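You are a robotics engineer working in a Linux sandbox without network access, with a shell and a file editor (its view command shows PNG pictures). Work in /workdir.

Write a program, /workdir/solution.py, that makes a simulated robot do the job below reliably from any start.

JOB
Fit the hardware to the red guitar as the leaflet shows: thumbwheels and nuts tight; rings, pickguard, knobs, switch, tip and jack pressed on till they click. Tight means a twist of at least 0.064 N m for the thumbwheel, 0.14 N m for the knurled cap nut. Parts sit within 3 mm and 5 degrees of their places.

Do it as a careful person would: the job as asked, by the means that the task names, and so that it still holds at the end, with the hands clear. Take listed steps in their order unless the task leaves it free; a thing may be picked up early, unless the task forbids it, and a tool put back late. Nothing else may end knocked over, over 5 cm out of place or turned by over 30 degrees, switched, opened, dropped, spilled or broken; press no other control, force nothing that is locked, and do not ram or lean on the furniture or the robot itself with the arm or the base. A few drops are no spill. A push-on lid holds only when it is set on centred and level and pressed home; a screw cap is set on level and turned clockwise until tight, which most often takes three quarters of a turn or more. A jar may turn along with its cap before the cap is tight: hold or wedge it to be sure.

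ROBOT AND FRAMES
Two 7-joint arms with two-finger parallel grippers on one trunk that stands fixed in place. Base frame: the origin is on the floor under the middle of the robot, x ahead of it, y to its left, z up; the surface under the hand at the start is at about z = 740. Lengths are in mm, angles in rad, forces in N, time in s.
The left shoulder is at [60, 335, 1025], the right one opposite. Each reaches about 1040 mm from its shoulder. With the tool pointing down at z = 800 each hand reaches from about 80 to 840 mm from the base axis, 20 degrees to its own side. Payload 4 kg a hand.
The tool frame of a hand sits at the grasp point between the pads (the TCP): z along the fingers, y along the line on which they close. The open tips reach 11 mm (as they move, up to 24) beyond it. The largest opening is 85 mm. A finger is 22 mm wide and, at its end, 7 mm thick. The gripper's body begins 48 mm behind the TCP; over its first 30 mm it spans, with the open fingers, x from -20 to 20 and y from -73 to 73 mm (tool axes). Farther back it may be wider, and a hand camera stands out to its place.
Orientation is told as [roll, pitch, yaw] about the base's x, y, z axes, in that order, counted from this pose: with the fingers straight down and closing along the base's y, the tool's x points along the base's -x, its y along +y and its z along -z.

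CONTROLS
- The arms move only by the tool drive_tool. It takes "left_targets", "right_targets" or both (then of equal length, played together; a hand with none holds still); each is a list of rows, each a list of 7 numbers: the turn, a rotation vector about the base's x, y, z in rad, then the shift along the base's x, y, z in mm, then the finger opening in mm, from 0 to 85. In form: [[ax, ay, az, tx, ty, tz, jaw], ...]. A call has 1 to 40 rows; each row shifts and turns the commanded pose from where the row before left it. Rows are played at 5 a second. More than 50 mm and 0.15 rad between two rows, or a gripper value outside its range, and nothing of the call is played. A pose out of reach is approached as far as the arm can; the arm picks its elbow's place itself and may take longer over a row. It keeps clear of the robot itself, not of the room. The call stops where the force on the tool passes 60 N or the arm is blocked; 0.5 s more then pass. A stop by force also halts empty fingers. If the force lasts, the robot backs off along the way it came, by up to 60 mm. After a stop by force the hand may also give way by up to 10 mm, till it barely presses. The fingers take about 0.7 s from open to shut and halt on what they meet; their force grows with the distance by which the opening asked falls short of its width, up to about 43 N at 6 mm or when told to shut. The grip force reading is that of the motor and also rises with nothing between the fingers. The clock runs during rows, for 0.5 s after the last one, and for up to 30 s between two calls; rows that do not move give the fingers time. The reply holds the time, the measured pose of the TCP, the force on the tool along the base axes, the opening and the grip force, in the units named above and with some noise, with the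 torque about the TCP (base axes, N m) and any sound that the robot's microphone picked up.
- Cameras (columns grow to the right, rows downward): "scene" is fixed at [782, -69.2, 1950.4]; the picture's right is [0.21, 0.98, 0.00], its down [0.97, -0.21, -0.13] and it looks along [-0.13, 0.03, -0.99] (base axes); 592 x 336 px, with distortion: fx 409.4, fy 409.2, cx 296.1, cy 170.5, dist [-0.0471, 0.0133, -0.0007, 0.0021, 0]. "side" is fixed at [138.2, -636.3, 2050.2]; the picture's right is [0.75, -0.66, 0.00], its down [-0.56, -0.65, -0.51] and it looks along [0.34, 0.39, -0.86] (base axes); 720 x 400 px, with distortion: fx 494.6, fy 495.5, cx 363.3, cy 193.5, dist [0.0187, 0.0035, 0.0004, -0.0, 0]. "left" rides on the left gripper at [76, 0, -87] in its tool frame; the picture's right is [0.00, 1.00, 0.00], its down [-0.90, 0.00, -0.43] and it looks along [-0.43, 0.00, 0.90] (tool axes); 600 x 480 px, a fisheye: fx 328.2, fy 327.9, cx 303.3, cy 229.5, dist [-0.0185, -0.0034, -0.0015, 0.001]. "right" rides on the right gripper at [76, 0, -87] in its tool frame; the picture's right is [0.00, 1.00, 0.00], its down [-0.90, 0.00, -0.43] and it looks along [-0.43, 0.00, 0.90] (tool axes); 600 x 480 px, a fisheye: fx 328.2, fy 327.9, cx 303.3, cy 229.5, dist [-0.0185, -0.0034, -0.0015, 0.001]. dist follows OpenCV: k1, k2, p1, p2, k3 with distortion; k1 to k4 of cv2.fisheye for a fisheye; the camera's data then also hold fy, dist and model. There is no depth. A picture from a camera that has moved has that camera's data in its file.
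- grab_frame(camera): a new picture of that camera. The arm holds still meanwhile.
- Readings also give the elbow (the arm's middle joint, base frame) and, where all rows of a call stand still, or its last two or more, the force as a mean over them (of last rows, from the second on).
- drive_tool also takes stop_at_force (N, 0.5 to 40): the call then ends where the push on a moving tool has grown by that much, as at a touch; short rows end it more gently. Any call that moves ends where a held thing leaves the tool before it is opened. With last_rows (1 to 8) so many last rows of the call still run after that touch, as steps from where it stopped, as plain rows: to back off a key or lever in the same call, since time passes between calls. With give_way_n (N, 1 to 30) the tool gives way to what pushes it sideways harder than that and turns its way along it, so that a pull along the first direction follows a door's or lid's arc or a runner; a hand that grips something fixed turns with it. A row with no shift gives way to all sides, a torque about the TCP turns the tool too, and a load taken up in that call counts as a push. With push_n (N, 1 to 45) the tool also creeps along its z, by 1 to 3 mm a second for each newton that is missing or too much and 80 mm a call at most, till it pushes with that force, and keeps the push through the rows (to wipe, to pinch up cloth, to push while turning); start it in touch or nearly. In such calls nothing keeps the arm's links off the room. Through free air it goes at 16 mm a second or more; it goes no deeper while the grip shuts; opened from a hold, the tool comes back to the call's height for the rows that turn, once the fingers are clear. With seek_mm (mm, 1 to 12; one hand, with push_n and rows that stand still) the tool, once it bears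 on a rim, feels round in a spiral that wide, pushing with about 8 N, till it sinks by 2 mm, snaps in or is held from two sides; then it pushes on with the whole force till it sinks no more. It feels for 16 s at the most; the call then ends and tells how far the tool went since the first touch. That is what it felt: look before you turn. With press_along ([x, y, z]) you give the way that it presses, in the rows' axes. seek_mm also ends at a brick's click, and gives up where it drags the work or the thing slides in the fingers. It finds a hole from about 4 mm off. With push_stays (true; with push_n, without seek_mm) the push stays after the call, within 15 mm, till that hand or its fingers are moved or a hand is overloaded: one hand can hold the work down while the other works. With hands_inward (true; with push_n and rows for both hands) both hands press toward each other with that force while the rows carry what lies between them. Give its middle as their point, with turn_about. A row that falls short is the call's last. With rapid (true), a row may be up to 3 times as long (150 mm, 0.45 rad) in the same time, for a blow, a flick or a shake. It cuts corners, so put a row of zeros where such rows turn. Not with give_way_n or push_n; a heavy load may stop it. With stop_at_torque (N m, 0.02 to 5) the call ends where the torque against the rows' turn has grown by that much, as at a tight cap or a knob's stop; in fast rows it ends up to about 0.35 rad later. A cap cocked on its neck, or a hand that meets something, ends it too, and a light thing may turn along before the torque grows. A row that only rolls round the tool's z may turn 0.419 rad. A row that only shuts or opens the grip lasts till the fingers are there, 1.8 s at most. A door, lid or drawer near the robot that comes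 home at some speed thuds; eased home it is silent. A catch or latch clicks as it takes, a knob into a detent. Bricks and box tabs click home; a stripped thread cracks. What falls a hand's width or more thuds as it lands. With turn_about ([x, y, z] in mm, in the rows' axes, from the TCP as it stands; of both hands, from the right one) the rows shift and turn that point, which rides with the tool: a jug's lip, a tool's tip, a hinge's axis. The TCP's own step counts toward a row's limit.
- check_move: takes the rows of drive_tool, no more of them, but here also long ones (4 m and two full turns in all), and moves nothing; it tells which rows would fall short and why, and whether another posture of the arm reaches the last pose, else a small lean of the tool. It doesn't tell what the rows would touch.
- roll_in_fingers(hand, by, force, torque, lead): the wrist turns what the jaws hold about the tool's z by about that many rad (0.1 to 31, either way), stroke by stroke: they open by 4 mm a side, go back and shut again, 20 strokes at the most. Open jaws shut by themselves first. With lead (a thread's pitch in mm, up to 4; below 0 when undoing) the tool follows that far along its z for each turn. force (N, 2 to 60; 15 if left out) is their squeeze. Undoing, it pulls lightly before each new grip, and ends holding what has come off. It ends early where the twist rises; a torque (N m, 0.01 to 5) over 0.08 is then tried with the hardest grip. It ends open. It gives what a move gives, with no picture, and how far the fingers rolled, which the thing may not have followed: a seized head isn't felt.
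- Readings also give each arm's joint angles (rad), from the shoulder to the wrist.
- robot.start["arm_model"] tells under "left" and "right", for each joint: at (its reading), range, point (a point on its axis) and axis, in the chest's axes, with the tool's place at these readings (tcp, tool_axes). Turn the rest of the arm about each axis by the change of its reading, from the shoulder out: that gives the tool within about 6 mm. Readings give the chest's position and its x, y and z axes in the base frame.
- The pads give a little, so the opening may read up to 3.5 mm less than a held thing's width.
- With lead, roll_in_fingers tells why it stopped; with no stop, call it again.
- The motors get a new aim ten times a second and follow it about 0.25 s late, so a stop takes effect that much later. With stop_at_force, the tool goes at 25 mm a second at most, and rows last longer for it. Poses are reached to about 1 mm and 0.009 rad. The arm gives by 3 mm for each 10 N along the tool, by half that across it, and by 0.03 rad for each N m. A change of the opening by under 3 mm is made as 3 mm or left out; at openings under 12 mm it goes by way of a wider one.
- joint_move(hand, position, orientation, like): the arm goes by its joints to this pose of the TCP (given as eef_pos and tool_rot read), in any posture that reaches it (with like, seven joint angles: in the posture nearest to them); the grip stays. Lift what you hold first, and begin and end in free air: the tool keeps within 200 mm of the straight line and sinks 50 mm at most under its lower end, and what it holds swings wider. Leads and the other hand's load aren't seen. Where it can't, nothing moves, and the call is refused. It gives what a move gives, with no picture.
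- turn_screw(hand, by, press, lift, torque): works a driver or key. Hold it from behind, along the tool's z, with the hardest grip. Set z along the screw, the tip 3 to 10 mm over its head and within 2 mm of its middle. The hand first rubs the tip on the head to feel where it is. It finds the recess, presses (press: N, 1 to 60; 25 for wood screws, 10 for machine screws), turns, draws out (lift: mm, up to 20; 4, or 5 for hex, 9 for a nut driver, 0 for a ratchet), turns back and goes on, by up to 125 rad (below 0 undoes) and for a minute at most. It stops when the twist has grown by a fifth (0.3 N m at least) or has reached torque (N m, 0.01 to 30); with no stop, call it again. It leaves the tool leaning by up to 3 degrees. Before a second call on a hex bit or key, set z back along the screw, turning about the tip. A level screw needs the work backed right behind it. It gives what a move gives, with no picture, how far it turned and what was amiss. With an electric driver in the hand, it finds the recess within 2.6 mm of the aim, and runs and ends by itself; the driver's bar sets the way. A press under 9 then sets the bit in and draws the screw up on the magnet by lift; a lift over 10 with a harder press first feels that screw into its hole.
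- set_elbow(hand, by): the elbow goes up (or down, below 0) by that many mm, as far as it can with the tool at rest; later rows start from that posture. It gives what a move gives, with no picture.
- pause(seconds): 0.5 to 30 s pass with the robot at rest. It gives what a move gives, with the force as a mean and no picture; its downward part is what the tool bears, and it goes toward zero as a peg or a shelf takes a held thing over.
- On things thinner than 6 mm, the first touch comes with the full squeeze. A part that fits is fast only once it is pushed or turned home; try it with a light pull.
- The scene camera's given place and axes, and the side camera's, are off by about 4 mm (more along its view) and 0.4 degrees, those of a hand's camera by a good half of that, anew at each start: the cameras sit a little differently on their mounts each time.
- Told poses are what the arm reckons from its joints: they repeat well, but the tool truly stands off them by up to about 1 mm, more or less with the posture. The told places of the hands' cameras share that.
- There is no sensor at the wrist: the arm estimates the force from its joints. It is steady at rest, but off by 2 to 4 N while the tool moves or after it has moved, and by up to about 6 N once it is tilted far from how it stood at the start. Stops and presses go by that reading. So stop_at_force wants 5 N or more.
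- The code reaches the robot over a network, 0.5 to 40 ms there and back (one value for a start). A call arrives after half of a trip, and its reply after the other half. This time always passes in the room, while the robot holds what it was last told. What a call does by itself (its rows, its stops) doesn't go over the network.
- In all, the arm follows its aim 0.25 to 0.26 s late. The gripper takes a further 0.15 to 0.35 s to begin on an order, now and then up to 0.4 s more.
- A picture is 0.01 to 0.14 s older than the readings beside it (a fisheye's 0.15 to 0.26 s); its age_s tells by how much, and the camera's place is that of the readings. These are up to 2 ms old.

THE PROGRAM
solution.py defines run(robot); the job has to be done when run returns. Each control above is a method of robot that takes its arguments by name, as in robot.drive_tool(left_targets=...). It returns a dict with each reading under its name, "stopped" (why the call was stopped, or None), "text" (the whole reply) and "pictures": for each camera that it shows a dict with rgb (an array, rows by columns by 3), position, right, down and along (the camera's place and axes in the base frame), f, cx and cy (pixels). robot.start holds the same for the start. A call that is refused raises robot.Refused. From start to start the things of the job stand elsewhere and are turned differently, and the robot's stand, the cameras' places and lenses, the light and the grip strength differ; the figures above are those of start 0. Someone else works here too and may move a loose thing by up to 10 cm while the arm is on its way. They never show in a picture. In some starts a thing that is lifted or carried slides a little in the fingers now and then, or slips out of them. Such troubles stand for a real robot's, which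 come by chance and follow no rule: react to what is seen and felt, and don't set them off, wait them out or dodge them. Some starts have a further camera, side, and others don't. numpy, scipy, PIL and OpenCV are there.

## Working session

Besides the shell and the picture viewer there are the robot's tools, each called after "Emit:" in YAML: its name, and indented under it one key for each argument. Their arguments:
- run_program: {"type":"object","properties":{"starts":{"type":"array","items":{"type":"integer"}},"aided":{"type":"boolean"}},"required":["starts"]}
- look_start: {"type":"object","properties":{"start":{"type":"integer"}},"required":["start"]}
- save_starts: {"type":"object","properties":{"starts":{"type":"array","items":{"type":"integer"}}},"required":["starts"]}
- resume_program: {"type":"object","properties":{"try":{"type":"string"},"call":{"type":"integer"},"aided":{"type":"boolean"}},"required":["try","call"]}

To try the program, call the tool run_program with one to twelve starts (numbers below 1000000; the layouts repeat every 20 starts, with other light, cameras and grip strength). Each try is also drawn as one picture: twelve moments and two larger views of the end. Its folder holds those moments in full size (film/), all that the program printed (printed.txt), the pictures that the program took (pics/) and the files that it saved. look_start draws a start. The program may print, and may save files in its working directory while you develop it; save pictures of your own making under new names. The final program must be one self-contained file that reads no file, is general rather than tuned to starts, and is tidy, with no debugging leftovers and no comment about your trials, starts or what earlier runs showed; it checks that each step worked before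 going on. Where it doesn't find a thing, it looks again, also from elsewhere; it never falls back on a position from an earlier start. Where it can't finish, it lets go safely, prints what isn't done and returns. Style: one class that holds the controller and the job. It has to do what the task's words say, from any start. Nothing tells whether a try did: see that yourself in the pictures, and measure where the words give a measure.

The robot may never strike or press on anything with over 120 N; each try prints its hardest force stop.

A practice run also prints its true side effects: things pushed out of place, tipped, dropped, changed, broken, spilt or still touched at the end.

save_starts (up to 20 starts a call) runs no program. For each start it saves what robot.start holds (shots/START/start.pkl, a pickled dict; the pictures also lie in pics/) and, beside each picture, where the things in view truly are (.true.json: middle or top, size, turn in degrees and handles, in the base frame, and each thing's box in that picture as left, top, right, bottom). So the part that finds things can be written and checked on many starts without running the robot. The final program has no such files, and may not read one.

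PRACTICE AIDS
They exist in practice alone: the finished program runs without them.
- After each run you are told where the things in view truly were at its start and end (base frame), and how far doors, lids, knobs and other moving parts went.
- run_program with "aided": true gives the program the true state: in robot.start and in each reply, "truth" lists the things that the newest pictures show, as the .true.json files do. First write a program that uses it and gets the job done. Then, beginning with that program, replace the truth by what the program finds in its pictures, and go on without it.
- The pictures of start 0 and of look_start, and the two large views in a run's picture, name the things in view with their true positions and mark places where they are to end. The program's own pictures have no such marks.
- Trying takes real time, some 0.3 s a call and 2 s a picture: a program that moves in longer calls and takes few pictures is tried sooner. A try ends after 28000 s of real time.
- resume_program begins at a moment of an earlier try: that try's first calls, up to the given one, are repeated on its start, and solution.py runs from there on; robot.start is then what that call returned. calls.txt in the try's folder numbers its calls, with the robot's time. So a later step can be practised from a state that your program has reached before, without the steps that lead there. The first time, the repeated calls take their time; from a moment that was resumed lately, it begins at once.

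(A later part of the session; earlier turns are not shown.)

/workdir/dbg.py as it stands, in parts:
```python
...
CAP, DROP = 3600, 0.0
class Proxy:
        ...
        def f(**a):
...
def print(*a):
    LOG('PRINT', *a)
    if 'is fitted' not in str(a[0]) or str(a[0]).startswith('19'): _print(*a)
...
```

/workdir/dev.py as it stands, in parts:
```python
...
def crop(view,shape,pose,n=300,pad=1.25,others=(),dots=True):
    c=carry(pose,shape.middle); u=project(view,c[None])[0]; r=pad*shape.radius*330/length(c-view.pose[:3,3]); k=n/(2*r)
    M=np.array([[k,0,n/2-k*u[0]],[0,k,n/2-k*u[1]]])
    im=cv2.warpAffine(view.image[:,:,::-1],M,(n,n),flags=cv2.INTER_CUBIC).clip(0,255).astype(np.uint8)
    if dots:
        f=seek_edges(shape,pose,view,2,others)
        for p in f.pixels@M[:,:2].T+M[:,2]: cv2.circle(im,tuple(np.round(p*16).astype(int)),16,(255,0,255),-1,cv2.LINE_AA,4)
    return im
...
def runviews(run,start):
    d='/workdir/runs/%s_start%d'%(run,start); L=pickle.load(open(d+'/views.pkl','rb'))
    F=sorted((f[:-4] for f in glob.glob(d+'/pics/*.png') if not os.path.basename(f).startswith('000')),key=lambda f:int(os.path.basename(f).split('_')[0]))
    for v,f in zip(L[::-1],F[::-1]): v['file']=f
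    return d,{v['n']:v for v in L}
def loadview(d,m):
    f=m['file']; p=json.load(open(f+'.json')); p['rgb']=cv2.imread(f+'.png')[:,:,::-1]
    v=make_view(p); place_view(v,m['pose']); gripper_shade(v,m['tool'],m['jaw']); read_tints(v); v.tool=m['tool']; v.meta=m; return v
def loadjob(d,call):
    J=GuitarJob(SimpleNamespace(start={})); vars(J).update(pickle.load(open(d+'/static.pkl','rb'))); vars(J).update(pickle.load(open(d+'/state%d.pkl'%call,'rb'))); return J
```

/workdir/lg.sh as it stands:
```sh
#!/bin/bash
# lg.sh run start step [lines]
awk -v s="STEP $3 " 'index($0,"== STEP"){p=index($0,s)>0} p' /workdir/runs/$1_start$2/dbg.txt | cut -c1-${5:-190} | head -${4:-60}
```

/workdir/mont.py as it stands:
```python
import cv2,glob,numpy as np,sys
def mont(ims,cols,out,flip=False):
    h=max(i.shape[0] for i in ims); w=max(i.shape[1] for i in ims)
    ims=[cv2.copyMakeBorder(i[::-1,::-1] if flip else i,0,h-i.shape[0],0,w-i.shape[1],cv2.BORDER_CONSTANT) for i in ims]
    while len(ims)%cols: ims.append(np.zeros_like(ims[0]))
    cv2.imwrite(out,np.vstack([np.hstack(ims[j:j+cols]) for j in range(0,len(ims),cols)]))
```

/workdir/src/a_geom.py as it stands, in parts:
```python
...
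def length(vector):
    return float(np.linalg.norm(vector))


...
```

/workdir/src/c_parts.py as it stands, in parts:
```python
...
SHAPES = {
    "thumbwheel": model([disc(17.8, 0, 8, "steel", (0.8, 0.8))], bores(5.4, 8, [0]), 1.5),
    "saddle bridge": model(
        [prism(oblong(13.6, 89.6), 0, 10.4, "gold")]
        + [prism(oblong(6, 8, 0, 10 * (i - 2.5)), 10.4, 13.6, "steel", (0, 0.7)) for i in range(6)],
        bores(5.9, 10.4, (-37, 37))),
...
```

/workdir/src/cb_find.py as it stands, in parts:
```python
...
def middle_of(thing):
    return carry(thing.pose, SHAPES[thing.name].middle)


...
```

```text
The twin-coil pickup: the hands can't get at it
The twin-coil pickup: the hands can't get at it
The twin-coil pickup: the hands can't get at it
The twin-coil pickup: the hands can't get at it
The twin-coil pickup: the hands can't get at it
The twin-coil pickup: the hands can't get at it
The twin-coil pickup: the hands can't get at it
The twin-coil pickup: the hands can't get at it
The twin-coil pickup: the hands can't get at it
The twin-coil pickup: the hands can't get at it
The twin-coil pickup: the hands can't get at it
The twin-coil pickup: the hands can't get at it
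The twin-coil pickup: the hands can't get at it
The twin-coil pickup: the hands can't get at it
The twin-coil pickup: the hands can't get at it
The twin-coil pickup: the hands can't get at it
The twin-coil pickup: the hands can't get at it
The twin-coil pickup: the hands can't get at it
The twin-coil pickup: the hands can't get at it
The twin-coil pickup: the hands can't get at it
The twin-coil pickup: the hands can't get at it
Not done (the twin-coil pickup could not be fitted): twin-coil pickup, pickup ring, pickup ring, pickguard, control plate, control knob, control knob, control knob, jack, switch, switch tip

start 104: the program ran to its end; ended at 2497 s after 1178 calls; force stops 0; side effects: none; picture: runs/029_start104/film.png
truly, at the start (base frame, mm): painted guitar middle [625.0, -2.0, 773.0], turned -90.0 degrees; covered pickup middle [459.0, 478.0, 759.0], turned -84.0 degrees; twin-coil pickup middle [563.0, 487.0, 759.0], turned 167.0 degrees; slim pickup middle [440.0, 366.0, 763.0], turned -35.0 degrees; control plate middle [640.0, 262.0, 764.0], turned -1.0 degrees; saddle bridge middle [535.0, -278.0, 755.0], turned 127.0 degrees; tailpiece bar middle [488.0, -444.0, 748.0], turned 84.0 degrees; pickup ring middle [871.0, 365.0, 744.0], turned -41.0 degrees; pickup ring middle [585.0, 338.0, 752.0], turned -91.0 degrees; control knob middle [589.0, -335.0, 756.0], turned -90.0 degrees; control knob middle [784.0, -357.0, 748.0], turned -167.0 degrees; control knob middle [534.0, -520.0, 748.0], turned -160.0 degrees; pickguard middle [670.0, 452.0, 752.0], turned -108.0 degrees; thumbwheel middle [477.0, -335.0, 752.0], turned -90.0 degrees; knurled cap nut middle [608.0, -450.0, 747.0], turned -81.0 degrees; thumbwheel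 middle [586.0, -375.0, 752.0], turned 67.0 degrees
truly, at the end (base frame, mm): painted guitar middle [625.0, -3.0, 773.0], turned -91.0 degrees; covered pickup middle [626.0, 83.0, 781.0], turned -91.0 degrees; twin-coil pickup middle [625.0, -27.0, 781.0], turned 90.0 degrees; slim pickup middle [626.0, 28.0, 781.0], turned 89.0 degrees; control plate middle [514.0, -93.0, 787.0], turned -91.0 degrees; saddle bridge middle [624.0, -76.0, 799.0], turned 89.0 degrees; tailpiece bar middle [624.0, -122.0, 792.0], turned 89.0 degrees; pickup ring middle [625.0, -27.0, 788.0], turned -90.0 degrees; pickup ring middle [626.0, 83.0, 788.0], turned -91.0 degrees; control knob middle [513.0, -143.0, 801.0], turned -68.0 degrees; control knob middle [514.0, -93.0, 801.0], turned 140.0 degrees; control knob middle [514.0, -43.0, 801.0], turned -105.0 degrees; pickguard middle [541.0, 68.0, 790.0], turned -91.0 degrees; thumbwheel middle [661.0, -77.0, 788.0], turned -86.0 degrees; knurled cap nut middle [665.0, -123.0, 803.0], turned -140.0 degrees; thumbwheel middle [587.0, -76.0, 788.0], turned 54.0 degrees
The thumbwheel: dropped on purpose
The saddle bridge: dropped on purpose
The slim pickup: dropped on purpose
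The slim pickup: it is no longer where it was seen
The control knob: dropped on purpose
The control knob: dropped on purpose
The jack: dropped on purpose
The switch: dropped on purpose
19 of 19: the switch tip is fitted

start 105: the program ran to its end; ended at 1653 s after 563 calls; force stops 0; side effects: none; picture: runs/029_start105/film.png
truly, at the start (base frame, mm): painted guitar middle [585.0, 46.0, 773.0], turned -89.0 degrees; covered pickup middle [640.0, 307.0, 763.0], turned -120.0 degrees; twin-coil pickup middle [537.0, 308.0, 763.0], turned -114.0 degrees; slim pickup middle [506.0, 458.0, 763.0], turned -92.0 degrees; control plate middle [629.0, 589.0, 757.0], turned -176.0 degrees; saddle bridge middle [534.0, -225.0, 755.0], turned -94.0 degrees; tailpiece bar middle [675.0, -246.0, 756.0], turned 34.0 degrees; pickup ring middle [844.0, 404.0, 744.0], turned -59.0 degrees; pickup ring middle [604.0, 392.0, 752.0], turned -90.0 degrees; control knob middle [589.0, -285.0, 756.0], turned -90.0 degrees; control knob middle [663.0, -444.0, 748.0], turned 167.0 degrees; control knob middle [507.0, -415.0, 748.0], turned -103.0 degrees; pickguard middle [713.0, 435.0, 754.0], turned -90.0 degrees; thumbwheel middle [743.0, -224.0, 752.0], turned 158.0 degrees; knurled cap nut middle [640.0, -348.0, 755.0], turned -98.0 degrees; thumbwheel middle [467.0, -409.0, 744.0], turned 76.0 degrees
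truly, at the end (base frame, mm): painted guitar middle [585.0, 46.0, 773.0], turned -89.0 degrees; covered pickup middle [585.0, 132.0, 781.0], turned 91.0 degrees; twin-coil pickup middle [586.0, 22.0, 781.0], turned -90.0 degrees; slim pickup middle [585.0, 77.0, 781.0], turned -89.0 degrees; control plate middle [629.0, 589.0, 757.0], turned -176.0 degrees; saddle bridge middle [586.0, -27.0, 799.0], turned -90.0 degrees; tailpiece bar middle [587.0, -73.0, 792.0], turned 91.0 degrees; pickup ring middle [844.0, 404.0, 744.0], turned -59.0 degrees; pickup ring middle [593.0, 253.0, 744.0], turned -89.0 degrees; control knob middle [589.0, -285.0, 756.0], turned -90.0 degrees; control knob middle [663.0, -444.0, 748.0], turned 167.0 degrees; control knob middle [507.0, -415.0, 748.0], turned -103.0 degrees; pickguard middle [713.0, 435.0, 754.0], turned -90.0 degrees; thumbwheel middle [549.0, -28.0, 788.0], turned -161.0 degrees; knurled cap nut middle [545.0, -74.0, 803.0], turned -73.0 degrees; thumbwheel middle [623.0, -27.0, 788.0], turned 107.0 degrees
The thumbwheel: dropped on purpose
The thumbwheel: dropped on purpose
The covered pickup: dropped on purpose
The slim pickup: dropped on purpose
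The pickup ring: dropped on purpose
The pickup ring: the hands can't get at it
The pickup ring: the hands can't get at it
The pickup ring: the hands can't get at it
The pickup ring: the hands can't get at it
The pickup ring: the hands can't get at it
The pickup ring: the hands can't get at it
The pickup ring: the hands can't get at it
The pickup ring: the hands can't get at it
The pickup ring: the hands can't get at it
The pickup ring: the hands can't get at it
The pickup ring: the hands can't get at it
The pickup ring: the hands can't get at it
The pickup ring: the hands can't get at it
The pickup ring: the hands can't get at it
The pickup ring: the hands can't get at it
The pickup ring: the hands can't get at it
The pickup ring: the hands can't get at it
The pickup ring: the hands can't get at it
The pickup ring: the hands can't get at it
The pickup ring: the hands can't get at it
The pickup ring: the hands can't get at it
The pickup ring: the hands can't get at it
The pickup ring: the hands can't get at it
Not done (the pickup ring could not be fitted): pickup ring, pickup ring, pickguard, control plate, control knob, control knob, control knob, jack, switch, switch tip

start 106: the program ran to its end; ended at 828 s after 316 calls; force stops 0; side effects: none; picture: runs/029_start106/film.png
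truly, at the start (base frame, mm): painted guitar middle [623.0, -47.0, 773.0], turned -89.0 degrees; covered pickup middle [671.0, 487.0, 755.0], turned -149.0 degrees; twin-coil pickup middle [487.0, 486.0, 755.0], turned -172.0 degrees; slim pickup middle [493.0, 293.0, 763.0], turned 172.0 degrees; control plate middle [710.0, 225.0, 764.0], turned -179.0 degrees; saddle bridge middle [475.0, -478.0, 754.0], turned 1.0 degrees; tailpiece bar middle [661.0, -325.0, 756.0], turned -90.0 degrees; pickup ring middle [851.0, 245.0, 744.0], turned 21.0 degrees; pickup ring middle [606.0, 287.0, 752.0], turned -88.0 degrees; control knob middle [589.0, -385.0, 756.0], turned -90.0 degrees; control knob middle [522.0, -403.0, 756.0], turned -155.0 degrees; control knob middle [542.0, -588.0, 748.0], turned 148.0 degrees; pickguard middle [714.0, 333.0, 754.0], turned -88.0 degrees; thumbwheel middle [687.0, -381.0, 752.0], turned 75.0 degrees; knurled cap nut middle [748.0, -374.0, 755.0], turned -115.0 degrees; thumbwheel middle [552.0, -360.0, 752.0], turned 9.0 degrees
truly, at the end (base frame, mm): painted guitar middle [623.0, -47.0, 773.0], turned -89.0 degrees; covered pickup middle [671.0, 487.0, 755.0], turned -149.0 degrees; twin-coil pickup middle [487.0, 486.0, 755.0], turned -172.0 degrees; slim pickup middle [493.0, 293.0, 763.0], turned 172.0 degrees; control plate middle [710.0, 225.0, 764.0], turned -179.0 degrees; saddle bridge middle [625.0, -120.0, 799.0], turned -88.0 degrees; tailpiece bar middle [647.0, -269.0, 748.0], turned -91.0 degrees; pickup ring middle [851.0, 245.0, 744.0], turned 21.0 degrees; pickup ring middle [606.0, 287.0, 752.0], turned -88.0 degrees; control knob middle [522.0, -445.0, 756.0], turned -89.0 degrees; control knob middle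 [522.0, -403.0, 756.0], turned -155.0 degrees; control knob middle [542.0, -588.0, 748.0], turned 148.0 degrees; pickguard middle [714.0, 333.0, 754.0], turned -88.0 degrees; thumbwheel middle [588.0, -122.0, 788.0], turned 109.0 degrees; knurled cap nut middle [748.0, -374.0, 755.0], turned -115.0 degrees; thumbwheel middle [662.0, -120.0, 788.0], turned 41.0 degrees
The tailpiece bar: dropped on purpose
The tailpiece bar: the hands can't get at it
The tailpiece bar: the hands can't get at it
The tailpiece bar: the hands can't get at it
The tailpiece bar: the hands can't get at it
The tailpiece bar: the hands can't get at it
The tailpiece bar: the hands can't get at it
The tailpiece bar: the hands can't get at it
The tailpiece bar: the hands can't get at it
The tailpiece bar: the hands can't get at it
The tailpiece bar: the hands can't get at it
The tailpiece bar: the hands can't get at it
The tailpiece bar: the hands can't get at it
The tailpiece bar: the hands can't get at it
The tailpiece bar: the hands can't get at it
The tailpiece bar: the hands can't get at it
The tailpiece bar: the hands can't get at it
The tailpiece bar: the hands can't get at it
The tailpiece bar: the hands can't get at it
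The tailpiece bar: the hands can't get at it
The tailpiece bar: the hands can't get at it
The tailpiece bar: the hands can't get at it
The tailpiece bar: the hands can't get at it
The tailpiece bar: the hands can't get at it
Not done (the tailpiece bar could not be fitted): tailpiece bar, cap nut, cap nut, covered pickup, slim pickup, twin-coil pickup, pickup ring, pickup ring, pickguard, control plate, control knob, control knob, control knob, jack, switch, switch tip

start 107: the program ran to its end; ended at 2300 s after 1032 calls; force stops 0; side effects: none; picture: runs/029_start107/film.png
truly, at the start (base frame, mm): painted guitar middle [644.0, 96.0, 773.0], turned -89.0 degrees; covered pickup middle [498.0, 567.0, 760.0], turned -122.0 degrees; twin-coil pickup middle [543.0, 470.0, 763.0], turned -9.0 degrees; slim pickup middle [533.0, 380.0, 763.0], turned -69.0 degrees; control plate middle [685.0, 365.0, 764.0], turned -166.0 degrees; saddle bridge middle [809.0, -218.0, 754.0], turned 87.0 degrees; tailpiece bar middle [773.0, -163.0, 756.0], turned -64.0 degrees; pickup ring middle [631.0, 639.0, 744.0], turned 15.0 degrees; pickup ring middle [661.0, 436.0, 752.0], turned -86.0 degrees; control knob middle [639.0, -235.0, 756.0], turned -90.0 degrees; control knob middle [831.0, -262.0, 748.0], turned -98.0 degrees; control knob middle [636.0, -323.0, 756.0], turned 153.0 degrees; pickguard middle [870.0, 427.0, 746.0], turned 121.0 degrees; thumbwheel middle [538.0, -245.0, 752.0], turned 65.0 degrees; knurled cap nut middle [559.0, -339.0, 750.0], turned -3.0 degrees; thumbwheel middle [660.0, -391.0, 744.0], turned 13.0 degrees
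truly, at the end (base frame, mm): painted guitar middle [644.0, 96.0, 773.0], turned -89.0 degrees; covered pickup middle [643.0, 182.0, 781.0], turned -89.0 degrees; twin-coil pickup middle [645.0, 72.0, 781.0], turned 91.0 degrees; slim pickup middle [644.0, 127.0, 781.0], turned -89.0 degrees; control plate middle [536.0, 3.0, 787.0], turned -89.0 degrees; saddle bridge middle [646.0, 23.0, 799.0], turned 91.0 degrees; tailpiece bar middle [647.0, -23.0, 792.0], turned -89.0 degrees; pickup ring middle [643.0, 182.0, 788.0], turned 91.0 degrees; pickup ring middle [645.0, 72.0, 788.0], turned -89.0 degrees; control knob middle [536.0, 3.0, 801.0], turned -41.0 degrees; control knob middle [535.0, 53.0, 801.0], turned -164.0 degrees; control knob middle [537.0, -47.0, 801.0], turned -167.0 degrees; pickguard middle [558.0, 164.0, 790.0], turned -89.0 degrees; thumbwheel middle [683.0, 23.0, 788.0], turned 72.0 degrees; knurled cap nut middle [605.0, -24.0, 803.0], turned -90.0 degrees; thumbwheel middle [609.0, 22.0, 788.0], turned 84.0 degrees
The covered pickup: it has slid in the fingers
The covered pickup: it has slid in the fingers
The covered pickup: it has slid in the fingers
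The covered pickup: it has slid in the fingers
The pickup ring: dropped on purpose
The control plate: dropped on purpose
The control knob: dropped on purpose
The control knob: dropped on purpose
19 of 19: the switch tip is fitted

start 113: the program ran to its end; ended at 2846 s after 1156 calls; force stops 0; side effects: none; picture: runs/029_start113/film.png
truly, at the start (base frame, mm): painted guitar middle [448.0, 54.0, 773.0], turned -94.0 degrees; covered pickup middle [410.0, 488.0, 763.0], turned -176.0 degrees; twin-coil pickup middle [360.0, 602.0, 755.0], turned -92.0 degrees; slim pickup middle [329.0, 348.0, 763.0], turned 127.0 degrees; control plate middle [511.0, 318.0, 764.0], turned 0.0 degrees; saddle bridge middle [415.0, -223.0, 755.0], turned -108.0 degrees; tailpiece bar middle [683.0, -282.0, 748.0], turned -62.0 degrees; pickup ring middle [527.0, 583.0, 744.0], turned 106.0 degrees; pickup ring middle [454.0, 392.0, 752.0], turned -90.0 degrees; control knob middle [439.0, -285.0, 756.0], turned -90.0 degrees; control knob middle [380.0, -450.0, 748.0], turned 31.0 degrees; control knob middle [489.0, -227.0, 756.0], turned -90.0 degrees; pickguard middle [724.0, 374.0, 746.0], turned -155.0 degrees; thumbwheel middle [473.0, -450.0, 744.0], turned 76.0 degrees; knurled cap nut middle [551.0, -296.0, 755.0], turned -90.0 degrees; thumbwheel middle [320.0, -242.0, 752.0], turned 129.0 degrees
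truly, at the end (base frame, mm): painted guitar middle [447.0, 53.0, 773.0], turned -93.0 degrees; covered pickup middle [452.0, 139.0, 781.0], turned -93.0 degrees; twin-coil pickup middle [446.0, 30.0, 781.0], turned -93.0 degrees; slim pickup middle [448.0, 85.0, 781.0], turned 87.0 degrees; control plate middle [509.0, 314.0, 764.0], turned -3.0 degrees; saddle bridge middle [443.0, -20.0, 799.0], turned -93.0 degrees; tailpiece bar middle [440.0, -66.0, 792.0], turned -93.0 degrees; pickup ring middle [452.0, 139.0, 788.0], turned 87.0 degrees; pickup ring middle [447.0, 255.0, 748.0], turned -73.0 degrees; control knob middle [439.0, -285.0, 756.0], turned -90.0 degrees; control knob middle [380.0, -450.0, 748.0], turned 31.0 degrees; control knob middle [489.0, -227.0, 756.0], turned -90.0 degrees; pickguard middle [724.0, 374.0, 746.0], turned -155.0 degrees; knurled cap nut middle [399.0, -64.0, 803.0], turned 51.0 degrees; knurled cap nut middle [481.0, -69.0, 803.0], turned 126.0 degrees; pickup switch middle [582.0, -214.0, 767.0], turned 51.0 degrees
The thumbwheel: the fingers did not close on it
The thumbwheel: dropped on purpose
The thumbwheel: its thread does not take this way up
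The tailpiece bar: dropped on purpose
The cap nut: dropped on purpose
The cap nut: it slipped out of the fingers
The covered pickup: dropped on purpose
The covered pickup: the fingers met something on their way to it
The covered pickup: the fingers met something on their way to it
The covered pickup: the fingers met something on their way to it
The covered pickup: the fingers met something on their way to it
The covered pickup: the fingers met something on their way to it
The covered pickup: the fingers met something on their way to it
The covered pickup: the fingers met something on their way to it
The covered pickup: the fingers met something on their way to it
The covered pickup: the fingers met something on their way to it
The covered pickup: the fingers met something on their way to it
The pickup ring: dropped on purpose
The pickup ring: the fingers did not close on it
The pickup ring: the hands can't get at it
The pickup ring: the hands can't get at it
The pickup ring: the hands can't get at it
The pickup ring: the hands can't get at it
The pickup ring: the hands can't get at it
The pickup ring: the hands can't get at it
The pickup ring: the hands can't get at it
The pickup ring: the hands can't get at it
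Not done (no pickup ring is to be seen): pickup ring, pickguard, control plate, control knob, control knob, control knob, jack, switch, switch tip

start 114: the program ran to its end; ended at 933 s after 379 calls; force stops 0; side effects: none; picture: runs/029_start114/film.png
truly, at the start (base frame, mm): painted guitar middle [646.0, -56.0, 773.0], turned -90.0 degrees; covered pickup middle [553.0, 197.0, 763.0], turned -86.0 degrees; twin-coil pickup middle [608.0, 494.0, 755.0], turned -132.0 degrees; slim pickup middle [946.0, 240.0, 755.0], turned 126.0 degrees; control plate middle [695.0, 204.0, 764.0], turned -1.0 degrees; saddle bridge middle [509.0, -340.0, 755.0], turned 97.0 degrees; tailpiece bar middle [711.0, -325.0, 756.0], turned -90.0 degrees; pickup ring middle [726.0, 454.0, 744.0], turned -102.0 degrees; pickup ring middle [640.0, 280.0, 752.0], turned -91.0 degrees; control knob middle [639.0, -385.0, 756.0], turned -90.0 degrees; control knob middle [736.0, -407.0, 756.0], turned -89.0 degrees; control knob middle [706.0, -449.0, 756.0], turned 133.0 degrees; pickguard middle [750.0, 319.0, 754.0], turned -91.0 degrees; thumbwheel middle [521.0, -441.0, 752.0], turned -113.0 degrees; knurled cap nut middle [763.0, -450.0, 755.0], turned 76.0 degrees; thumbwheel middle [601.0, -553.0, 744.0], turned -89.0 degrees
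truly, at the end (base frame, mm): painted guitar middle [646.0, -56.0, 773.0], turned -90.0 degrees; covered pickup middle [553.0, 197.0, 763.0], turned -86.0 degrees; twin-coil pickup middle [608.0, 494.0, 755.0], turned -132.0 degrees; slim pickup middle [946.0, 240.0, 755.0], turned 126.0 degrees; control plate middle [695.0, 204.0, 764.0], turned -1.0 degrees; saddle bridge middle [509.0, -340.0, 755.0], turned 97.0 degrees; tailpiece bar middle [711.0, -325.0, 756.0], turned -90.0 degrees; pickup ring middle [726.0, 454.0, 744.0], turned -102.0 degrees; pickup ring middle [640.0, 280.0, 752.0], turned -91.0 degrees; control knob middle [639.0, -385.0, 756.0], turned -90.0 degrees; control knob middle [736.0, -407.0, 756.0], turned -89.0 degrees; control knob middle [706.0, -449.0, 756.0], turned 133.0 degrees; pickguard middle [750.0, 319.0, 754.0], turned -91.0 degrees; thumbwheel middle [683.0, -130.0, 788.0], turned -124.0 degrees; knurled cap nut middle [763.0, -450.0, 755.0], turned 76.0 degrees; thumbwheel middle [657.0, -274.0, 744.0], turned -81.0 degrees
The thumbwheel: it slipped out of the fingers
The thumbwheel: the hands can't get at it
The thumbwheel: the hands can't get at it
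The thumbwheel: the hands can't get at it
The thumbwheel: the hands can't get at it
The thumbwheel: the hands can't get at it
The thumbwheel: the hands can't get at it
The thumbwheel: the hands can't get at it
The thumbwheel: the hands can't get at it
The thumbwheel: the hands can't get at it
The thumbwheel: the hands can't get at it
The thumbwheel: the hands can't get at it
The thumbwheel: the hands can't get at it
The thumbwheel: the hands can't get at it
The thumbwheel: the hands can't get at it
The thumbwheel: the hands can't get at it
The thumbwheel: the hands can't get at it
The thumbwheel: the hands can't get at it
The thumbwheel: the hands can't get at it
The thumbwheel: the hands can't get at it
The thumbwheel: the hands can't get at it
The thumbwheel: the hands can't get at it
The thumbwheel: the hands can't get at it
The thumbwheel: the hands can't get at it
The thumbwheel: the hands can't get at it
Not done (the thumbwheel could not be fitted): thumbwheel, saddle bridge, tailpiece bar, cap nut, cap nut, covered pickup, slim pickup, twin-coil pickup, pickup ring, pickup ring, pickguard, control plate, control knob, control knob, control knob, jack, switch, switch tip

start 119: the program ran to its end; ended at 1815 s after 543 calls; force stops 0; side effects: gt rear on the floor; picture: runs/029_start119/film.png
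truly, at the start (base frame, mm): painted guitar middle [446.0, 104.0, 773.0], turned -90.0 degrees; covered pickup middle [333.0, 612.0, 755.0], turned -65.0 degrees; twin-coil pickup middle [283.0, 440.0, 760.0], turned 1.0 degrees; slim pickup middle [373.0, 528.0, 763.0], turned 174.0 degrees; control plate middle [719.0, 448.0, 757.0], turned 98.0 degrees; saddle bridge middle [329.0, -160.0, 755.0], turned -117.0 degrees; tailpiece bar middle [511.0, -175.0, 756.0], turned -90.0 degrees; pickup ring middle [440.0, 633.0, 744.0], turned -61.0 degrees; pickup ring middle [454.0, 442.0, 752.0], turned -90.0 degrees; control knob middle [439.0, -235.0, 756.0], turned -90.0 degrees; control knob middle [427.0, -176.0, 756.0], turned -66.0 degrees; control knob middle [365.0, -383.0, 748.0], turned -142.0 degrees; pickguard middle [499.0, 511.0, 754.0], turned 179.0 degrees; thumbwheel middle [411.0, -397.0, 744.0], turned 22.0 degrees; knurled cap nut middle [327.0, -229.0, 755.0], turned 175.0 degrees; thumbwheel middle [449.0, -322.0, 752.0], turned -108.0 degrees
truly, at the end (base frame, mm): painted guitar middle [446.0, 103.0, 773.0], turned -90.0 degrees; covered pickup middle [447.0, 190.0, 781.0], turned -90.0 degrees; twin-coil pickup middle [344.0, 494.0, 19.0], turned 57.0 degrees; slim pickup middle [447.0, 135.0, 781.0], turned -90.0 degrees; control plate middle [719.0, 448.0, 757.0], turned 98.0 degrees; saddle bridge middle [446.0, 30.0, 799.0], turned 89.0 degrees; tailpiece bar middle [446.0, -16.0, 792.0], turned -91.0 degrees; pickup ring middle [440.0, 633.0, 744.0], turned -61.0 degrees; pickup ring middle [454.0, 442.0, 752.0], turned -90.0 degrees; control knob middle [439.0, -235.0, 756.0], turned -90.0 degrees; control knob middle [427.0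, -176.0, 756.0], turned -66.0 degrees; control knob middle [365.0, -383.0, 748.0], turned -142.0 degrees; pickguard middle [499.0, 511.0, 754.0], turned 179.0 degrees; thumbwheel middle [483.0, 30.0, 788.0], turned 29.0 degrees; knurled cap nut middle [405.0, -16.0, 803.0], turned 159.0 degrees; thumbwheel middle [409.0, 30.0, 788.0], turned -67.0 degrees
The saddle bridge: dropped on purpose
The saddle bridge: the hands can't get at it
The cap nut: dropped on purpose
The cap nut: dropped on purpose
The twin-coil pickup: dropped on purpose
The twin-coil pickup: the hands can't get at it
The twin-coil pickup: the hands can't get at it
The twin-coil pickup: the hands can't get at it
The twin-coil pickup: the hands can't get at it
The twin-coil pickup: the hands can't get at it
The twin-coil pickup: the hands can't get at it
The twin-coil pickup: the hands can't get at it
The twin-coil pickup: the hands can't get at it
The twin-coil pickup: the hands can't get at it
The twin-coil pickup: the hands can't get at it
The twin-coil pickup: the hands can't get at it
The twin-coil pickup: the hands can't get at it
The twin-coil pickup: the hands can't get at it
The twin-coil pickup: the hands can't get at it
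The twin-coil pickup: the hands can't get at it
The twin-coil pickup: the hands can't get at it
The twin-coil pickup: the hands can't get at it
The twin-coil pickup: the hands can't get at it
The twin-coil pickup: the hands can't get at it
The twin-coil pickup: the hands can't get at it
The twin-coil pickup: the hands can't get at it
The twin-coil pickup: the hands can't get at it
The twin-coil pickup: the hands can't get at it
Not done (the twin-coil pickup could not be fitted): twin-coil pickup, pickup ring, pickup ring, pickguard, control plate, control knob, control knob, control knob, jack, switch, switch tip

start 112: the program ran to its end; ended at 1217 s after 386 calls; force stops 0; side effects: none; picture: runs/029_start112/film.png
truly, at the start (base frame, mm): painted guitar middle [537.0, -42.0, 773.0], turned -91.0 degrees; covered pickup middle [407.0, 437.0, 760.0], turned 151.0 degrees; twin-coil pickup middle [433.0, 323.0, 763.0], turned 12.0 degrees; slim pickup middle [547.0, 458.0, 755.0], turned -113.0 degrees; control plate middle [657.0, 212.0, 764.0], turned 176.0 degrees; saddle bridge middle [533.0, -574.0, 747.0], turned 33.0 degrees; tailpiece bar middle [620.0, -315.0, 756.0], turned -91.0 degrees; pickup ring middle [554.0, 372.0, 752.0], turned -90.0 degrees; pickup ring middle [554.0, 292.0, 752.0], turned -90.0 degrees; control knob middle [547.0, -373.0, 756.0], turned -91.0 degrees; control knob middle [524.0, -446.0, 756.0], turned 56.0 degrees; control knob middle [478.0, -438.0, 756.0], turned -151.0 degrees; pickguard middle [731.0, 315.0, 749.0], turned 118.0 degrees; thumbwheel middle [603.0, -401.0, 752.0], turned 138.0 degrees; knurled cap nut middle [593.0, -447.0, 755.0], turned 131.0 degrees; thumbwheel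 middle [665.0, -374.0, 752.0], turned 27.0 degrees
truly, at the end (base frame, mm): painted guitar middle [537.0, -44.0, 773.0], turned -91.0 degrees; covered pickup middle [407.0, 437.0, 760.0], turned 151.0 degrees; twin-coil pickup middle [433.0, 323.0, 763.0], turned 12.0 degrees; slim pickup middle [547.0, 458.0, 755.0], turned -113.0 degrees; control plate middle [657.0, 212.0, 764.0], turned 176.0 degrees; saddle bridge middle [534.0, -117.0, 799.0], turned 89.0 degrees; tailpiece bar middle [533.0, -163.0, 792.0], turned -91.0 degrees; pickup ring middle [554.0, 372.0, 752.0], turned -90.0 degrees; pickup ring middle [554.0, 292.0, 752.0], turned -90.0 degrees; control knob middle [547.0, -373.0, 756.0], turned -91.0 degrees; control knob middle [524.0, -446.0, 756.0], turned 56.0 degrees; control knob middle [478.0, -438.0, 756.0], turned -151.0 degrees; pickguard middle [731.0, 315.0, 749.0], turned 118.0 degrees; thumbwheel middle [498.0, -116.0, 788.0], turned -177.0 degrees; knurled cap nut middle [497.0, -141.0, 794.0], turned -162.0 degrees; thumbwheel middle [572.0, -118.0, 788.0], turned 63.0 degrees
The saddle bridge: dropped on purpose
The cap nut: dropped on purpose
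The cap nut: it slipped out of the fingers
The cap nut: it did not come fast
The cap nut: the hands can't get at it
The cap nut: the hands can't get at it
The cap nut: the hands can't get at it
The cap nut: the hands can't get at it
The cap nut: the hands can't get at it
The cap nut: the hands can't get at it
The cap nut: the hands can't get at it
The cap nut: the hands can't get at it
The cap nut: the hands can't get at it
The cap nut: the hands can't get at it
The cap nut: the hands can't get at it
The cap nut: the hands can't get at it
The cap nut: the hands can't get at it
The cap nut: the hands can't get at it
The cap nut: the hands can't get at it
The cap nut: the hands can't get at it
The cap nut: the hands can't get at it
The cap nut: the hands can't get at it
The cap nut: the hands can't get at it
The cap nut: the hands can't get at it
The cap nut: the hands can't get at it
The cap nut: the hands can't get at it
The cap nut: the hands can't get at it
Not done (the cap nut could not be fitted): cap nut, covered pickup, slim pickup, twin-coil pickup, pickup ring, pickup ring, pickguard, control plate, control knob, control knob, control knob, jack, switch, switch tip
```

```bash
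cd /workdir
cat > r10.py <<'E'
from dev import *
import re,sys
run=sys.argv[1]; rows=[]
for s in map(int,sys.argv[2:]):
    d,V=runviews(run,s); L=[l for l in open(d+'/dbg.txt') if ' inspect ' in l and 'None None' not in l or ' search ' in l]
    l=L[-1]; n=int(l.split()[0]); print(s,l[:230].strip()); ns=sorted(q for q in V if q<=n)[-2:]
    J=loadjob(d,max(int(f.split('state')[1][:-4]) for f in glob.glob(d+'/state*.pkl')))
    m=re.search(r'-> (.*?) \[(.*?)\]',l); ims=[]
    for q in ns:
        v=loadview(d,V[q])
        if m:
            t=min(J.loose,key=lambda t:length(middle_of(t)-np.array(m[2].split(),float))); sh=SHAPES[t.name]
            ims.append(crop(v,sh,t.pose,300,max(1.6,45/sh.radius)))
        else: ims.append(cv2.resize(v.image[:,60:540,::-1],(300,300)).astype(np.uint8))
    rows.append(np.vstack(ims))
cv2.imwrite('v/a.png',np.hstack(rows))
E
python r10.py 029 100 102 103 105 106; cp v/a.png v/b.png; python r10.py 029 113 114 112 101 119; python -c "
import cv2,numpy as np; cv2.imwrite('/workdir/v/a.png',np.vstack([cv2.imread('/workdir/v/b.png'),cv2.imread('/workdir/v/a.png')]))"
```

```text
100 899 2027  inspect twin-coil pickup [505.8 -6.0 755.1] y179 t0 s1.00 -> twin-coil pickup [505.9 -6.1 755.1] y179 t0 s0.43 [4.4 8.0 7.7 9.4 3.1] ['twin- t180 y22 0.17']
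102 765 1846  inspect pickup ring [606.5 364.0 751.8] y86 t0 s0.31 -> pickup ring [606.4 362.4 751.8] y86 t0 s0.30 [6.7 5.7 6.1 6.7 8.2] ['picku t180 y150 0.13']
103 581 1751  inspect twin-coil pickup [635.4 14.7 771.4] y-87 t6 s0.10 -> twin-coil pickup [636.0 14.9 771.5] y-87 t5 s0.10 [3.8 6.3 7.6 0.4 30.0] ['twin- t175 y94 0.09']
105 561 1642  inspect pickup ring [592.6 253.0 743.8] y91 t0 s0.47 -> pickup ring [592.7 253.1 743.8] y91 t0 s0.49 [7.2 7.1 6.7 8.0 8.2] ['picku t180 y-117 0.20']
106 313 820  inspect tailpiece bar [647.7 -269.2 748.3] y89 t0 s0.19 -> tailpiece bar [647.7 -269.1 748.3] y89 t0 s0.19 [4.4 5.8 4.8 9.3 5.7] ['tailp t179 y-106 0.06']
113 1155 2835  search pickup ring 14
114 377 925  inspect thumbwheel [656.6 -273.5 744.0] y-180 t0 s0.07 -> thumbwheel [656.5 -273.6 744.0] y178 t0 s0.09 [3.5 4.1 6.7 8.3 4.6] ['thumb t179 y107 0.09']
112 385 1210  inspect cap nut [497.5 -144.0 794.4] y2 t90 s0.08 -> cap nut [498.8 -143.1 794.4] y3 t90 s0.07 [4.1 5.1 3.1 5.9 6.1] ['cap n t90 y180 0.08']
101 572 1590  search pickup ring 14
119 542 1800  inspect twin-coil pickup [446.1 79.9 771.7] y-90 t5 s0.13 -> twin-coil pickup [446.4 79.7 771.6] y-90 t5 s0.12 [4.2 6.3 8.2 0.4 30.0] ['twin- t90 y91 0.10']
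```

View /workdir/v/a.png

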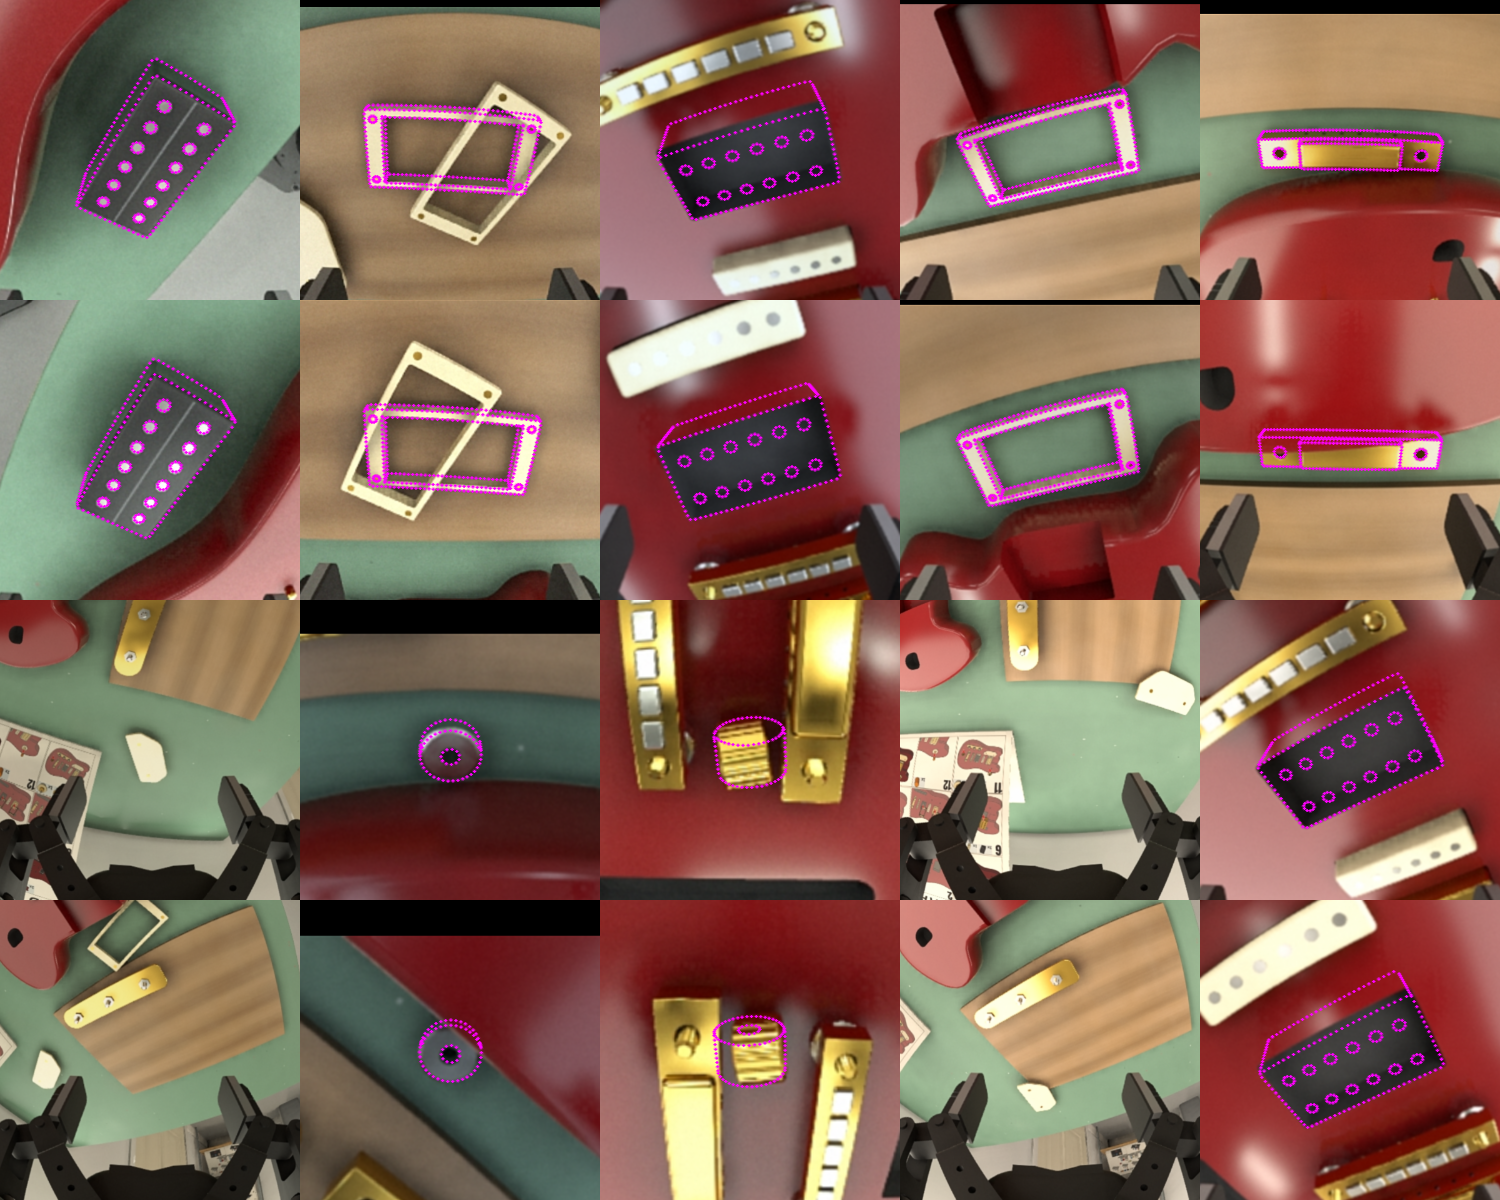

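```bash
cd /workdir && cat > r11.py <<'E'
import re,sys,glob
for d in sorted(glob.glob('runs/%s_start*'%sys.argv[1])):
    L=open(d+'/dbg.txt').read().split('\n')
    for i,l in enumerate(L):
        if ' DROP ' in l or 'slipped out' in l:
            out=[]; 
            for m in L[i+1:]:
                if 'is fitted' in m: out.append('OK'); break
                if 'Not done' in m: out.append('FAIL'); break
                if ' inspect' in m and len(out)<4:
                    r=re.search(r'-> (.*?) \[(.*?)\] y\S+ t(\d+) s(\S+)',m); out.append('z%.0f t%s s%s'%(float(r[2].split()[2]),r[3],r[4]) if r else 'none')
                if ' search' in m and len(out)<4: out.append('S'+m.split()[-1])
            g=re.findall(r'\[(.*?)\]',l)
            print(d[-3:],l.split()[0],(re.search(r'DROP (.*?) \[',l) or re.search(r'The (.*?):',l))[1][:14],[round(float(x)) for x in g[1].split()[:2]] if g else 'REAL',' '.join(out))
E
python r11.py 029
```

```text
100 126 saddle bridge [135, -42] S3 z791 t0 s0.33 OK
100 224 cap nut [365, 39] S3 z755 t0 s0.36 OK
100 283 cap nut [198, -36] S3 z750 t90 s0.12 z758 t90 s0.28 z755 t0 s0.44 OK
100 435 twin-coil pick [20, -7] S3 z810 t0 s0.55 z755 t0 s0.52 z755 t0 s0.47 FAIL
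101 59 thumbwheel [258, 15] S3 z752 t0 s0.21 OK
101 400 pickup ring [20, 1] S3 S14 S14 S14 FAIL
102 58 thumbwheel [197, 44] S3 z752 t0 s0.26 OK
102 230 cap nut [117, 41] S3 z791 t0 s0.19 OK
102 284 cap nut [115, -40] S3 z791 t0 s0.14 OK
102 379 slim pickup [-62, 8] S3 z793 t90 s0.16 z755 t0 s0.45 OK
102 443 twin-coil pick [-164, -52] S3 z755 t0 s0.54 OK
102 488 pickup ring [-307, 2] S3 z752 t0 s0.27 z752 t0 s0.30 z752 t0 s0.28 FAIL
103 93 thumbwheel [193, -93] S3 z752 t0 s0.20 OK
103 148 saddle bridge [320, -7] S3 z755 t0 s0.54 z755 t0 s0.41 OK
103 434 twin-coil pick [-33, -8] S3 z780 t0 s0.08 z788 t90 s0.14 z773 t5 s0.23 FAIL
104 56 thumbwheel [92, 22] S3 z788 t0 s0.27 OK
104 143 saddle bridge [70, 1] S3 z791 t0 s0.35 OK
104 349 slim pickup [-35, 0] S3 z805 t90 s0.13 z806 t90 s0.05 z749 t90 s0.31 OK
104 796 control knob [184, -16] S3 z748 t180 s0.15 z759 t90 s0.49 z757 t0 s0.58 OK
104 903 control knob [233, -72] S3 z757 t0 s0.62 OK
104 958 jack [206, -5] S3 z753 t70 s0.14 z762 t0 s0.63 OK
104 1034 switch [172, -187] S3 z757 t67 s0.36 z760 t0 s0.49 OK
105 59 thumbwheel [272, -49] S3 z752 t0 s0.23 OK
105 117 thumbwheel [90, -18] S3 z788 t0 s0.27 OK
105 310 covered pickup [-163, 26] S3 z764 t67 s0.16 z763 t0 s0.42 OK
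105 373 slim pickup [-61, -4] S3 z807 t16 s0.15 z763 t0 s0.85 OK
105 461 pickup ring [-168, 8] S3 z744 t0 s0.48 z744 t0 s0.48 z744 t0 s0.44 FAIL
106 169 tailpiece bar [169, 11] S3 z748 t0 s0.25 z748 t0 s0.18 z748 t0 s0.18 FAIL
107 533 pickup ring [-385, -2] S3 z752 t0 s0.54 OK
107 661 control plate [-7, -69] S3 S14 z815 t0 s0.24 OK
107 742 control knob [40, -115] S3 z795 t16 s0.22 z749 t0 s0.58 OK
107 854 control knob [290, -60] S3 z757 t0 s0.51 OK
112 125 saddle bridge [124, 2] S3 z791 t0 s0.30 OK
112 199 cap nut [142, 31] S3 z791 t0 s0.25 S3 z791 t0 s0.25 OK
112 217 cap nut REAL S3 z791 t0 s0.25 OK
113 127 thumbwheel [203, -25] S3 z749 t90 s0.12 z757 t90 s0.18 z752 t0 s0.32 OK
113 340 tailpiece bar [132, 21] S3 z792 t0 s0.37 OK
113 421 cap nut [207, 25] S3 z747 t0 s0.24 S3 z747 t0 s0.21 OK
113 444 cap nut REAL S3 z747 t0 s0.21 OK
113 498 covered pickup [-195, -20] S3 z763 t90 s0.16 z763 t90 s0.17 z763 t90 s0.16 OK
113 814 pickup ring [-202, -7] S3 S14 S14 S14 FAIL
114 59 thumbwheel REAL S3 z752 t0 s0.21 OK
119 125 saddle bridge [98, -16] S3 z801 t163 s0.20 z804 t17 s0.22 z747 t0 s0.45 OK
119 223 cap nut [224, 49] S3 z755 t0 s0.32 OK
119 283 cap nut [116, -40] S3 z791 t0 s0.17 z755 t0 s0.29 OK
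119 410 twin-coil pick [-480, -133] S3 S14 z786 t90 s0.18 z774 t5 s0.21 FAIL
```

```bash
cd /workdir && ./lg.sh 029 100 9 26 170 | grep -v "width\|load slid"; ./lg.sh 029 113 7 24 190;  ./lg.sh 029 107 7 60 190 | grep -E "slid|pick|set down" | head -16
```

```text
422 1270 == STEP 9 twin-coil pickup cpu 38.86
427 1280  inspect twin-coil pickup [651.8 370.7 761.8] y52 t0 s0.64 -> twin-coil pickup [652.3 370.1 763.1] y52 t0 s0.56 [6.1 7.9 7.7 8.8 8.4] ['twin- t180 y-158 0.22']
427 1280  pick left pitch -11.46 cost 1.02 open 51.60 to seat q3 -0.03
435 1296  DROP twin-coil pickup [669.8 -75.6 854.6] [20.4 -6.8 71.5]
435 1296 PRINT The twin-coil pickup: dropped on purpose
442 1305  search twin-coil pickup 3
442 1305    truth [([672.0, -15.0, 811.0], 0)]
442 1305    new twin-coil pickup [675.6 -76.5 794.4] y92 t10 s0.15
442 1305    new twin-coil pickup [671.9 -13.8 810.0] y83 t0 s0.77
442 1305    new twin-coil pickup [567.1 -141.1 803.6] y-178 t82 s0.10
449 1315  inspect twin-coil pickup [671.9 -13.8 810.0] y83 t0 s0.77 -> twin-coil pickup [672.3 -13.7 810.2] y83 t0 s0.55 [6.1 7.8 7.5 8.7 0.0] ['twin- t179 y-54 0.20']
449 1315  pick right pitch -15.00 cost 0.45 open 51.60 to [485.8 -6.8 740.0] q3 -0.69
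464 1342    set down twin-coil pickup [486.5 -6.6 755.1] y-165 t0 s1.00
470 1355  inspect twin-coil pickup [486.5 -6.6 755.1] y-165 t0 s1.00 -> twin-coil pickup [486.9 -6.6 755.1] y-165 t0 s0.52 [5.1 7.9 8.3 9.1 2.7] ['twin- t179 y-75 0.20']
470 1355  pick right pitch 7.50 cost 0.27 open 51.60 to [505.8 -6.8 740.0] q3 -0.11
484 1374    set down twin-coil pickup [506.1 -6.9 755.1] y-180 t0 s1.00
490 1386  inspect twin-coil pickup [506.1 -6.9 755.1] y-180 t0 s1.00 -> twin-coil pickup [506.3 -6.6 755.1] y-180 t0 s0.47 [4.8 8.0 7.8 9.4 2.0] ['twin- t179 y121 0.18']
490 1386  pick right pitch -7.50 cost 0.45 open 51.60 to [505.8 -6.8 740.0] q3 -0.09
505 1406    set down twin-coil pickup [506.5 -6.5 755.1] y-180 t0 s1.00
485 1354 == STEP 7 covered pickup cpu 46.34
490 1365  inspect covered pickup [408.7 488.9 762.8] y4 t0 s0.51 -> covered pickup [409.5 488.3 763.1] y4 t0 s0.32 [4.0 7.4 7.8 7.4 4.9] ['cover t179 y178 0.16']
490 1365  pick left pitch 0.00 cost 0.03 open 51.60 to seat q3 0.73
495 1376    width 38.10 held [-0.0 0.0 43.4]
498 1381  DROP covered pickup [440.2 246.7 842.4] [-195.0 -19.5 58.7]
498 1381 PRINT The covered pickup: dropped on purpose
505 1395    joint_move [-1.3 0.2 -0.7 1.8 0.1 1.2 2.2]
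507 1401  search covered pickup 3
507 1401    truth [([389.0, 269.0, 764.0], 94)]
507 1401    new covered pickup [388.8 268.4 763.2] y-154 t93 s0.18
513 1412  inspect covered pickup [388.8 268.4 763.2] y-154 t93 s0.18 -> covered pickup [388.5 269.0 762.8] y-155 t90 s0.16 [5.1 6.6 6.0 -10.0 3.5] ['cover t87 y39 0.12']
513 1412  pick right pitch 37.50 cost 3.79 open 85 to [277.6 201.4 740.0] q3 -1.05
520 1434 PRINT The covered pickup: the fingers met something on their way to it
523 1439    joint_move [-1.3 0.2 -0.7 1.8 0.1 1.2 2.2]
529 1452  inspect covered pickup [388.5 269.0 762.8] y-155 t90 s0.16 -> covered pickup [388.8 268.8 762.9] y-155 t90 s0.17 [5.3 6.6 6.1 -10.0 1.3] ['cover t88 y40 0.13']
529 1452  pick right pitch 45.00 cost 4.11 open 85 to [277.6 201.4 740.0] q3 -0.66
531 1458    joint_move [-1.3 0.2 -0.7 1.8 0.1 1.2 2.2]
537 1473 PRINT The covered pickup: the fingers met something on their way to it
545 1489  inspect covered pickup [388.8 268.8 762.9] y-155 t90 s0.17 -> covered pickup [388.4 268.7 762.9] y-155 t90 s0.16 [5.0 6.7 6.0 -10.0 0.0] ['cover t89 y39 0.12']
545 1489  pick right pitch -45.00 cost 4.17 open 85 to [277.6 201.4 740.0] q3 -0.67
547 1495    joint_move [-1.3 0.2 -0.7 1.8 0.1 1.2 2.2]
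553 1513 PRINT The covered pickup: the fingers met something on their way to it
556 1519    joint_move [-1.3 0.2 -0.7 1.8 0.2 1.1 2.2]
562 1534  inspect covered pickup [388.4 268.7 762.9] y-155 t90 s0.16 -> covered pickup [388.5 268.9 762.9] y-155 t90 s0.16 [5.0 6.7 6.1 -10.0 0.0] ['cover t87 y40 0.12']
311 1049 == STEP 7 covered pickup cpu 27.18
316 1062  inspect covered pickup [498.9 567.6 760.6] y59 t8 s0.57 -> covered pickup [498.5 567.6 759.9] y59 t8 s0.31 [4.2 6.8 7.5 8.5 6.9] ['cover t172 y-46 0.14']
316 1062  pick left pitch -0.00 cost 0.25 open 51.60 to [514.1 622.9 740.0] q3 0.57
327 1081    load slid 0.38 0.62 [0.1 -0.1 -0.3] [0.2 0.2 0.1]
330 1087    set down covered pickup [514.1 622.1 755.1] y150 t0 s1.00
336 1099  inspect covered pickup [514.1 622.1 755.1] y150 t0 s1.00 -> covered pickup [514.5 622.8 755.1] y150 t0 s0.43 [4.8 7.1 8.5 8.9 10.5] ['cover t179 y-134 0.20']
336 1099  pick left pitch -0.00 cost 0.01 open 51.60 to seat q3 0.52
346 1115    load slid 9.84 0.45 [-9.8 0.2 -1.1] [-0.4 -0.5 -0.1]
346 1115 PRINT The covered pickup: it has slid in the fingers
350 1121    load slid 0.80 0.40 [0.8 -0.1 -0.2] [0.1 0.8 -0.1]
353 1127    set down covered pickup [542.8 619.0 755.1] y60 t0 s1.00
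359 1137  inspect covered pickup [542.8 619.0 755.1] y60 t0 s1.00 -> covered pickup [543.1 618.7 755.1] y60 t0 s0.38 [4.3 6.9 8.6 8.7 11.3] ['cover t180 y-78 0.17']
359 1137  pick left pitch 0.00 cost 0.01 open 51.60 to seat q3 0.53
369 1154    load slid 10.10 0.45 [-10.0 -0.0 -1.0] [-0.0 -0.6 0.1]
369 1154 PRINT The covered pickup: it has slid in the fingers
373 1161    load slid 0.94 0.40 [0.3 -0.2 -0.9] [0.2 -0.1 -0.0]
```

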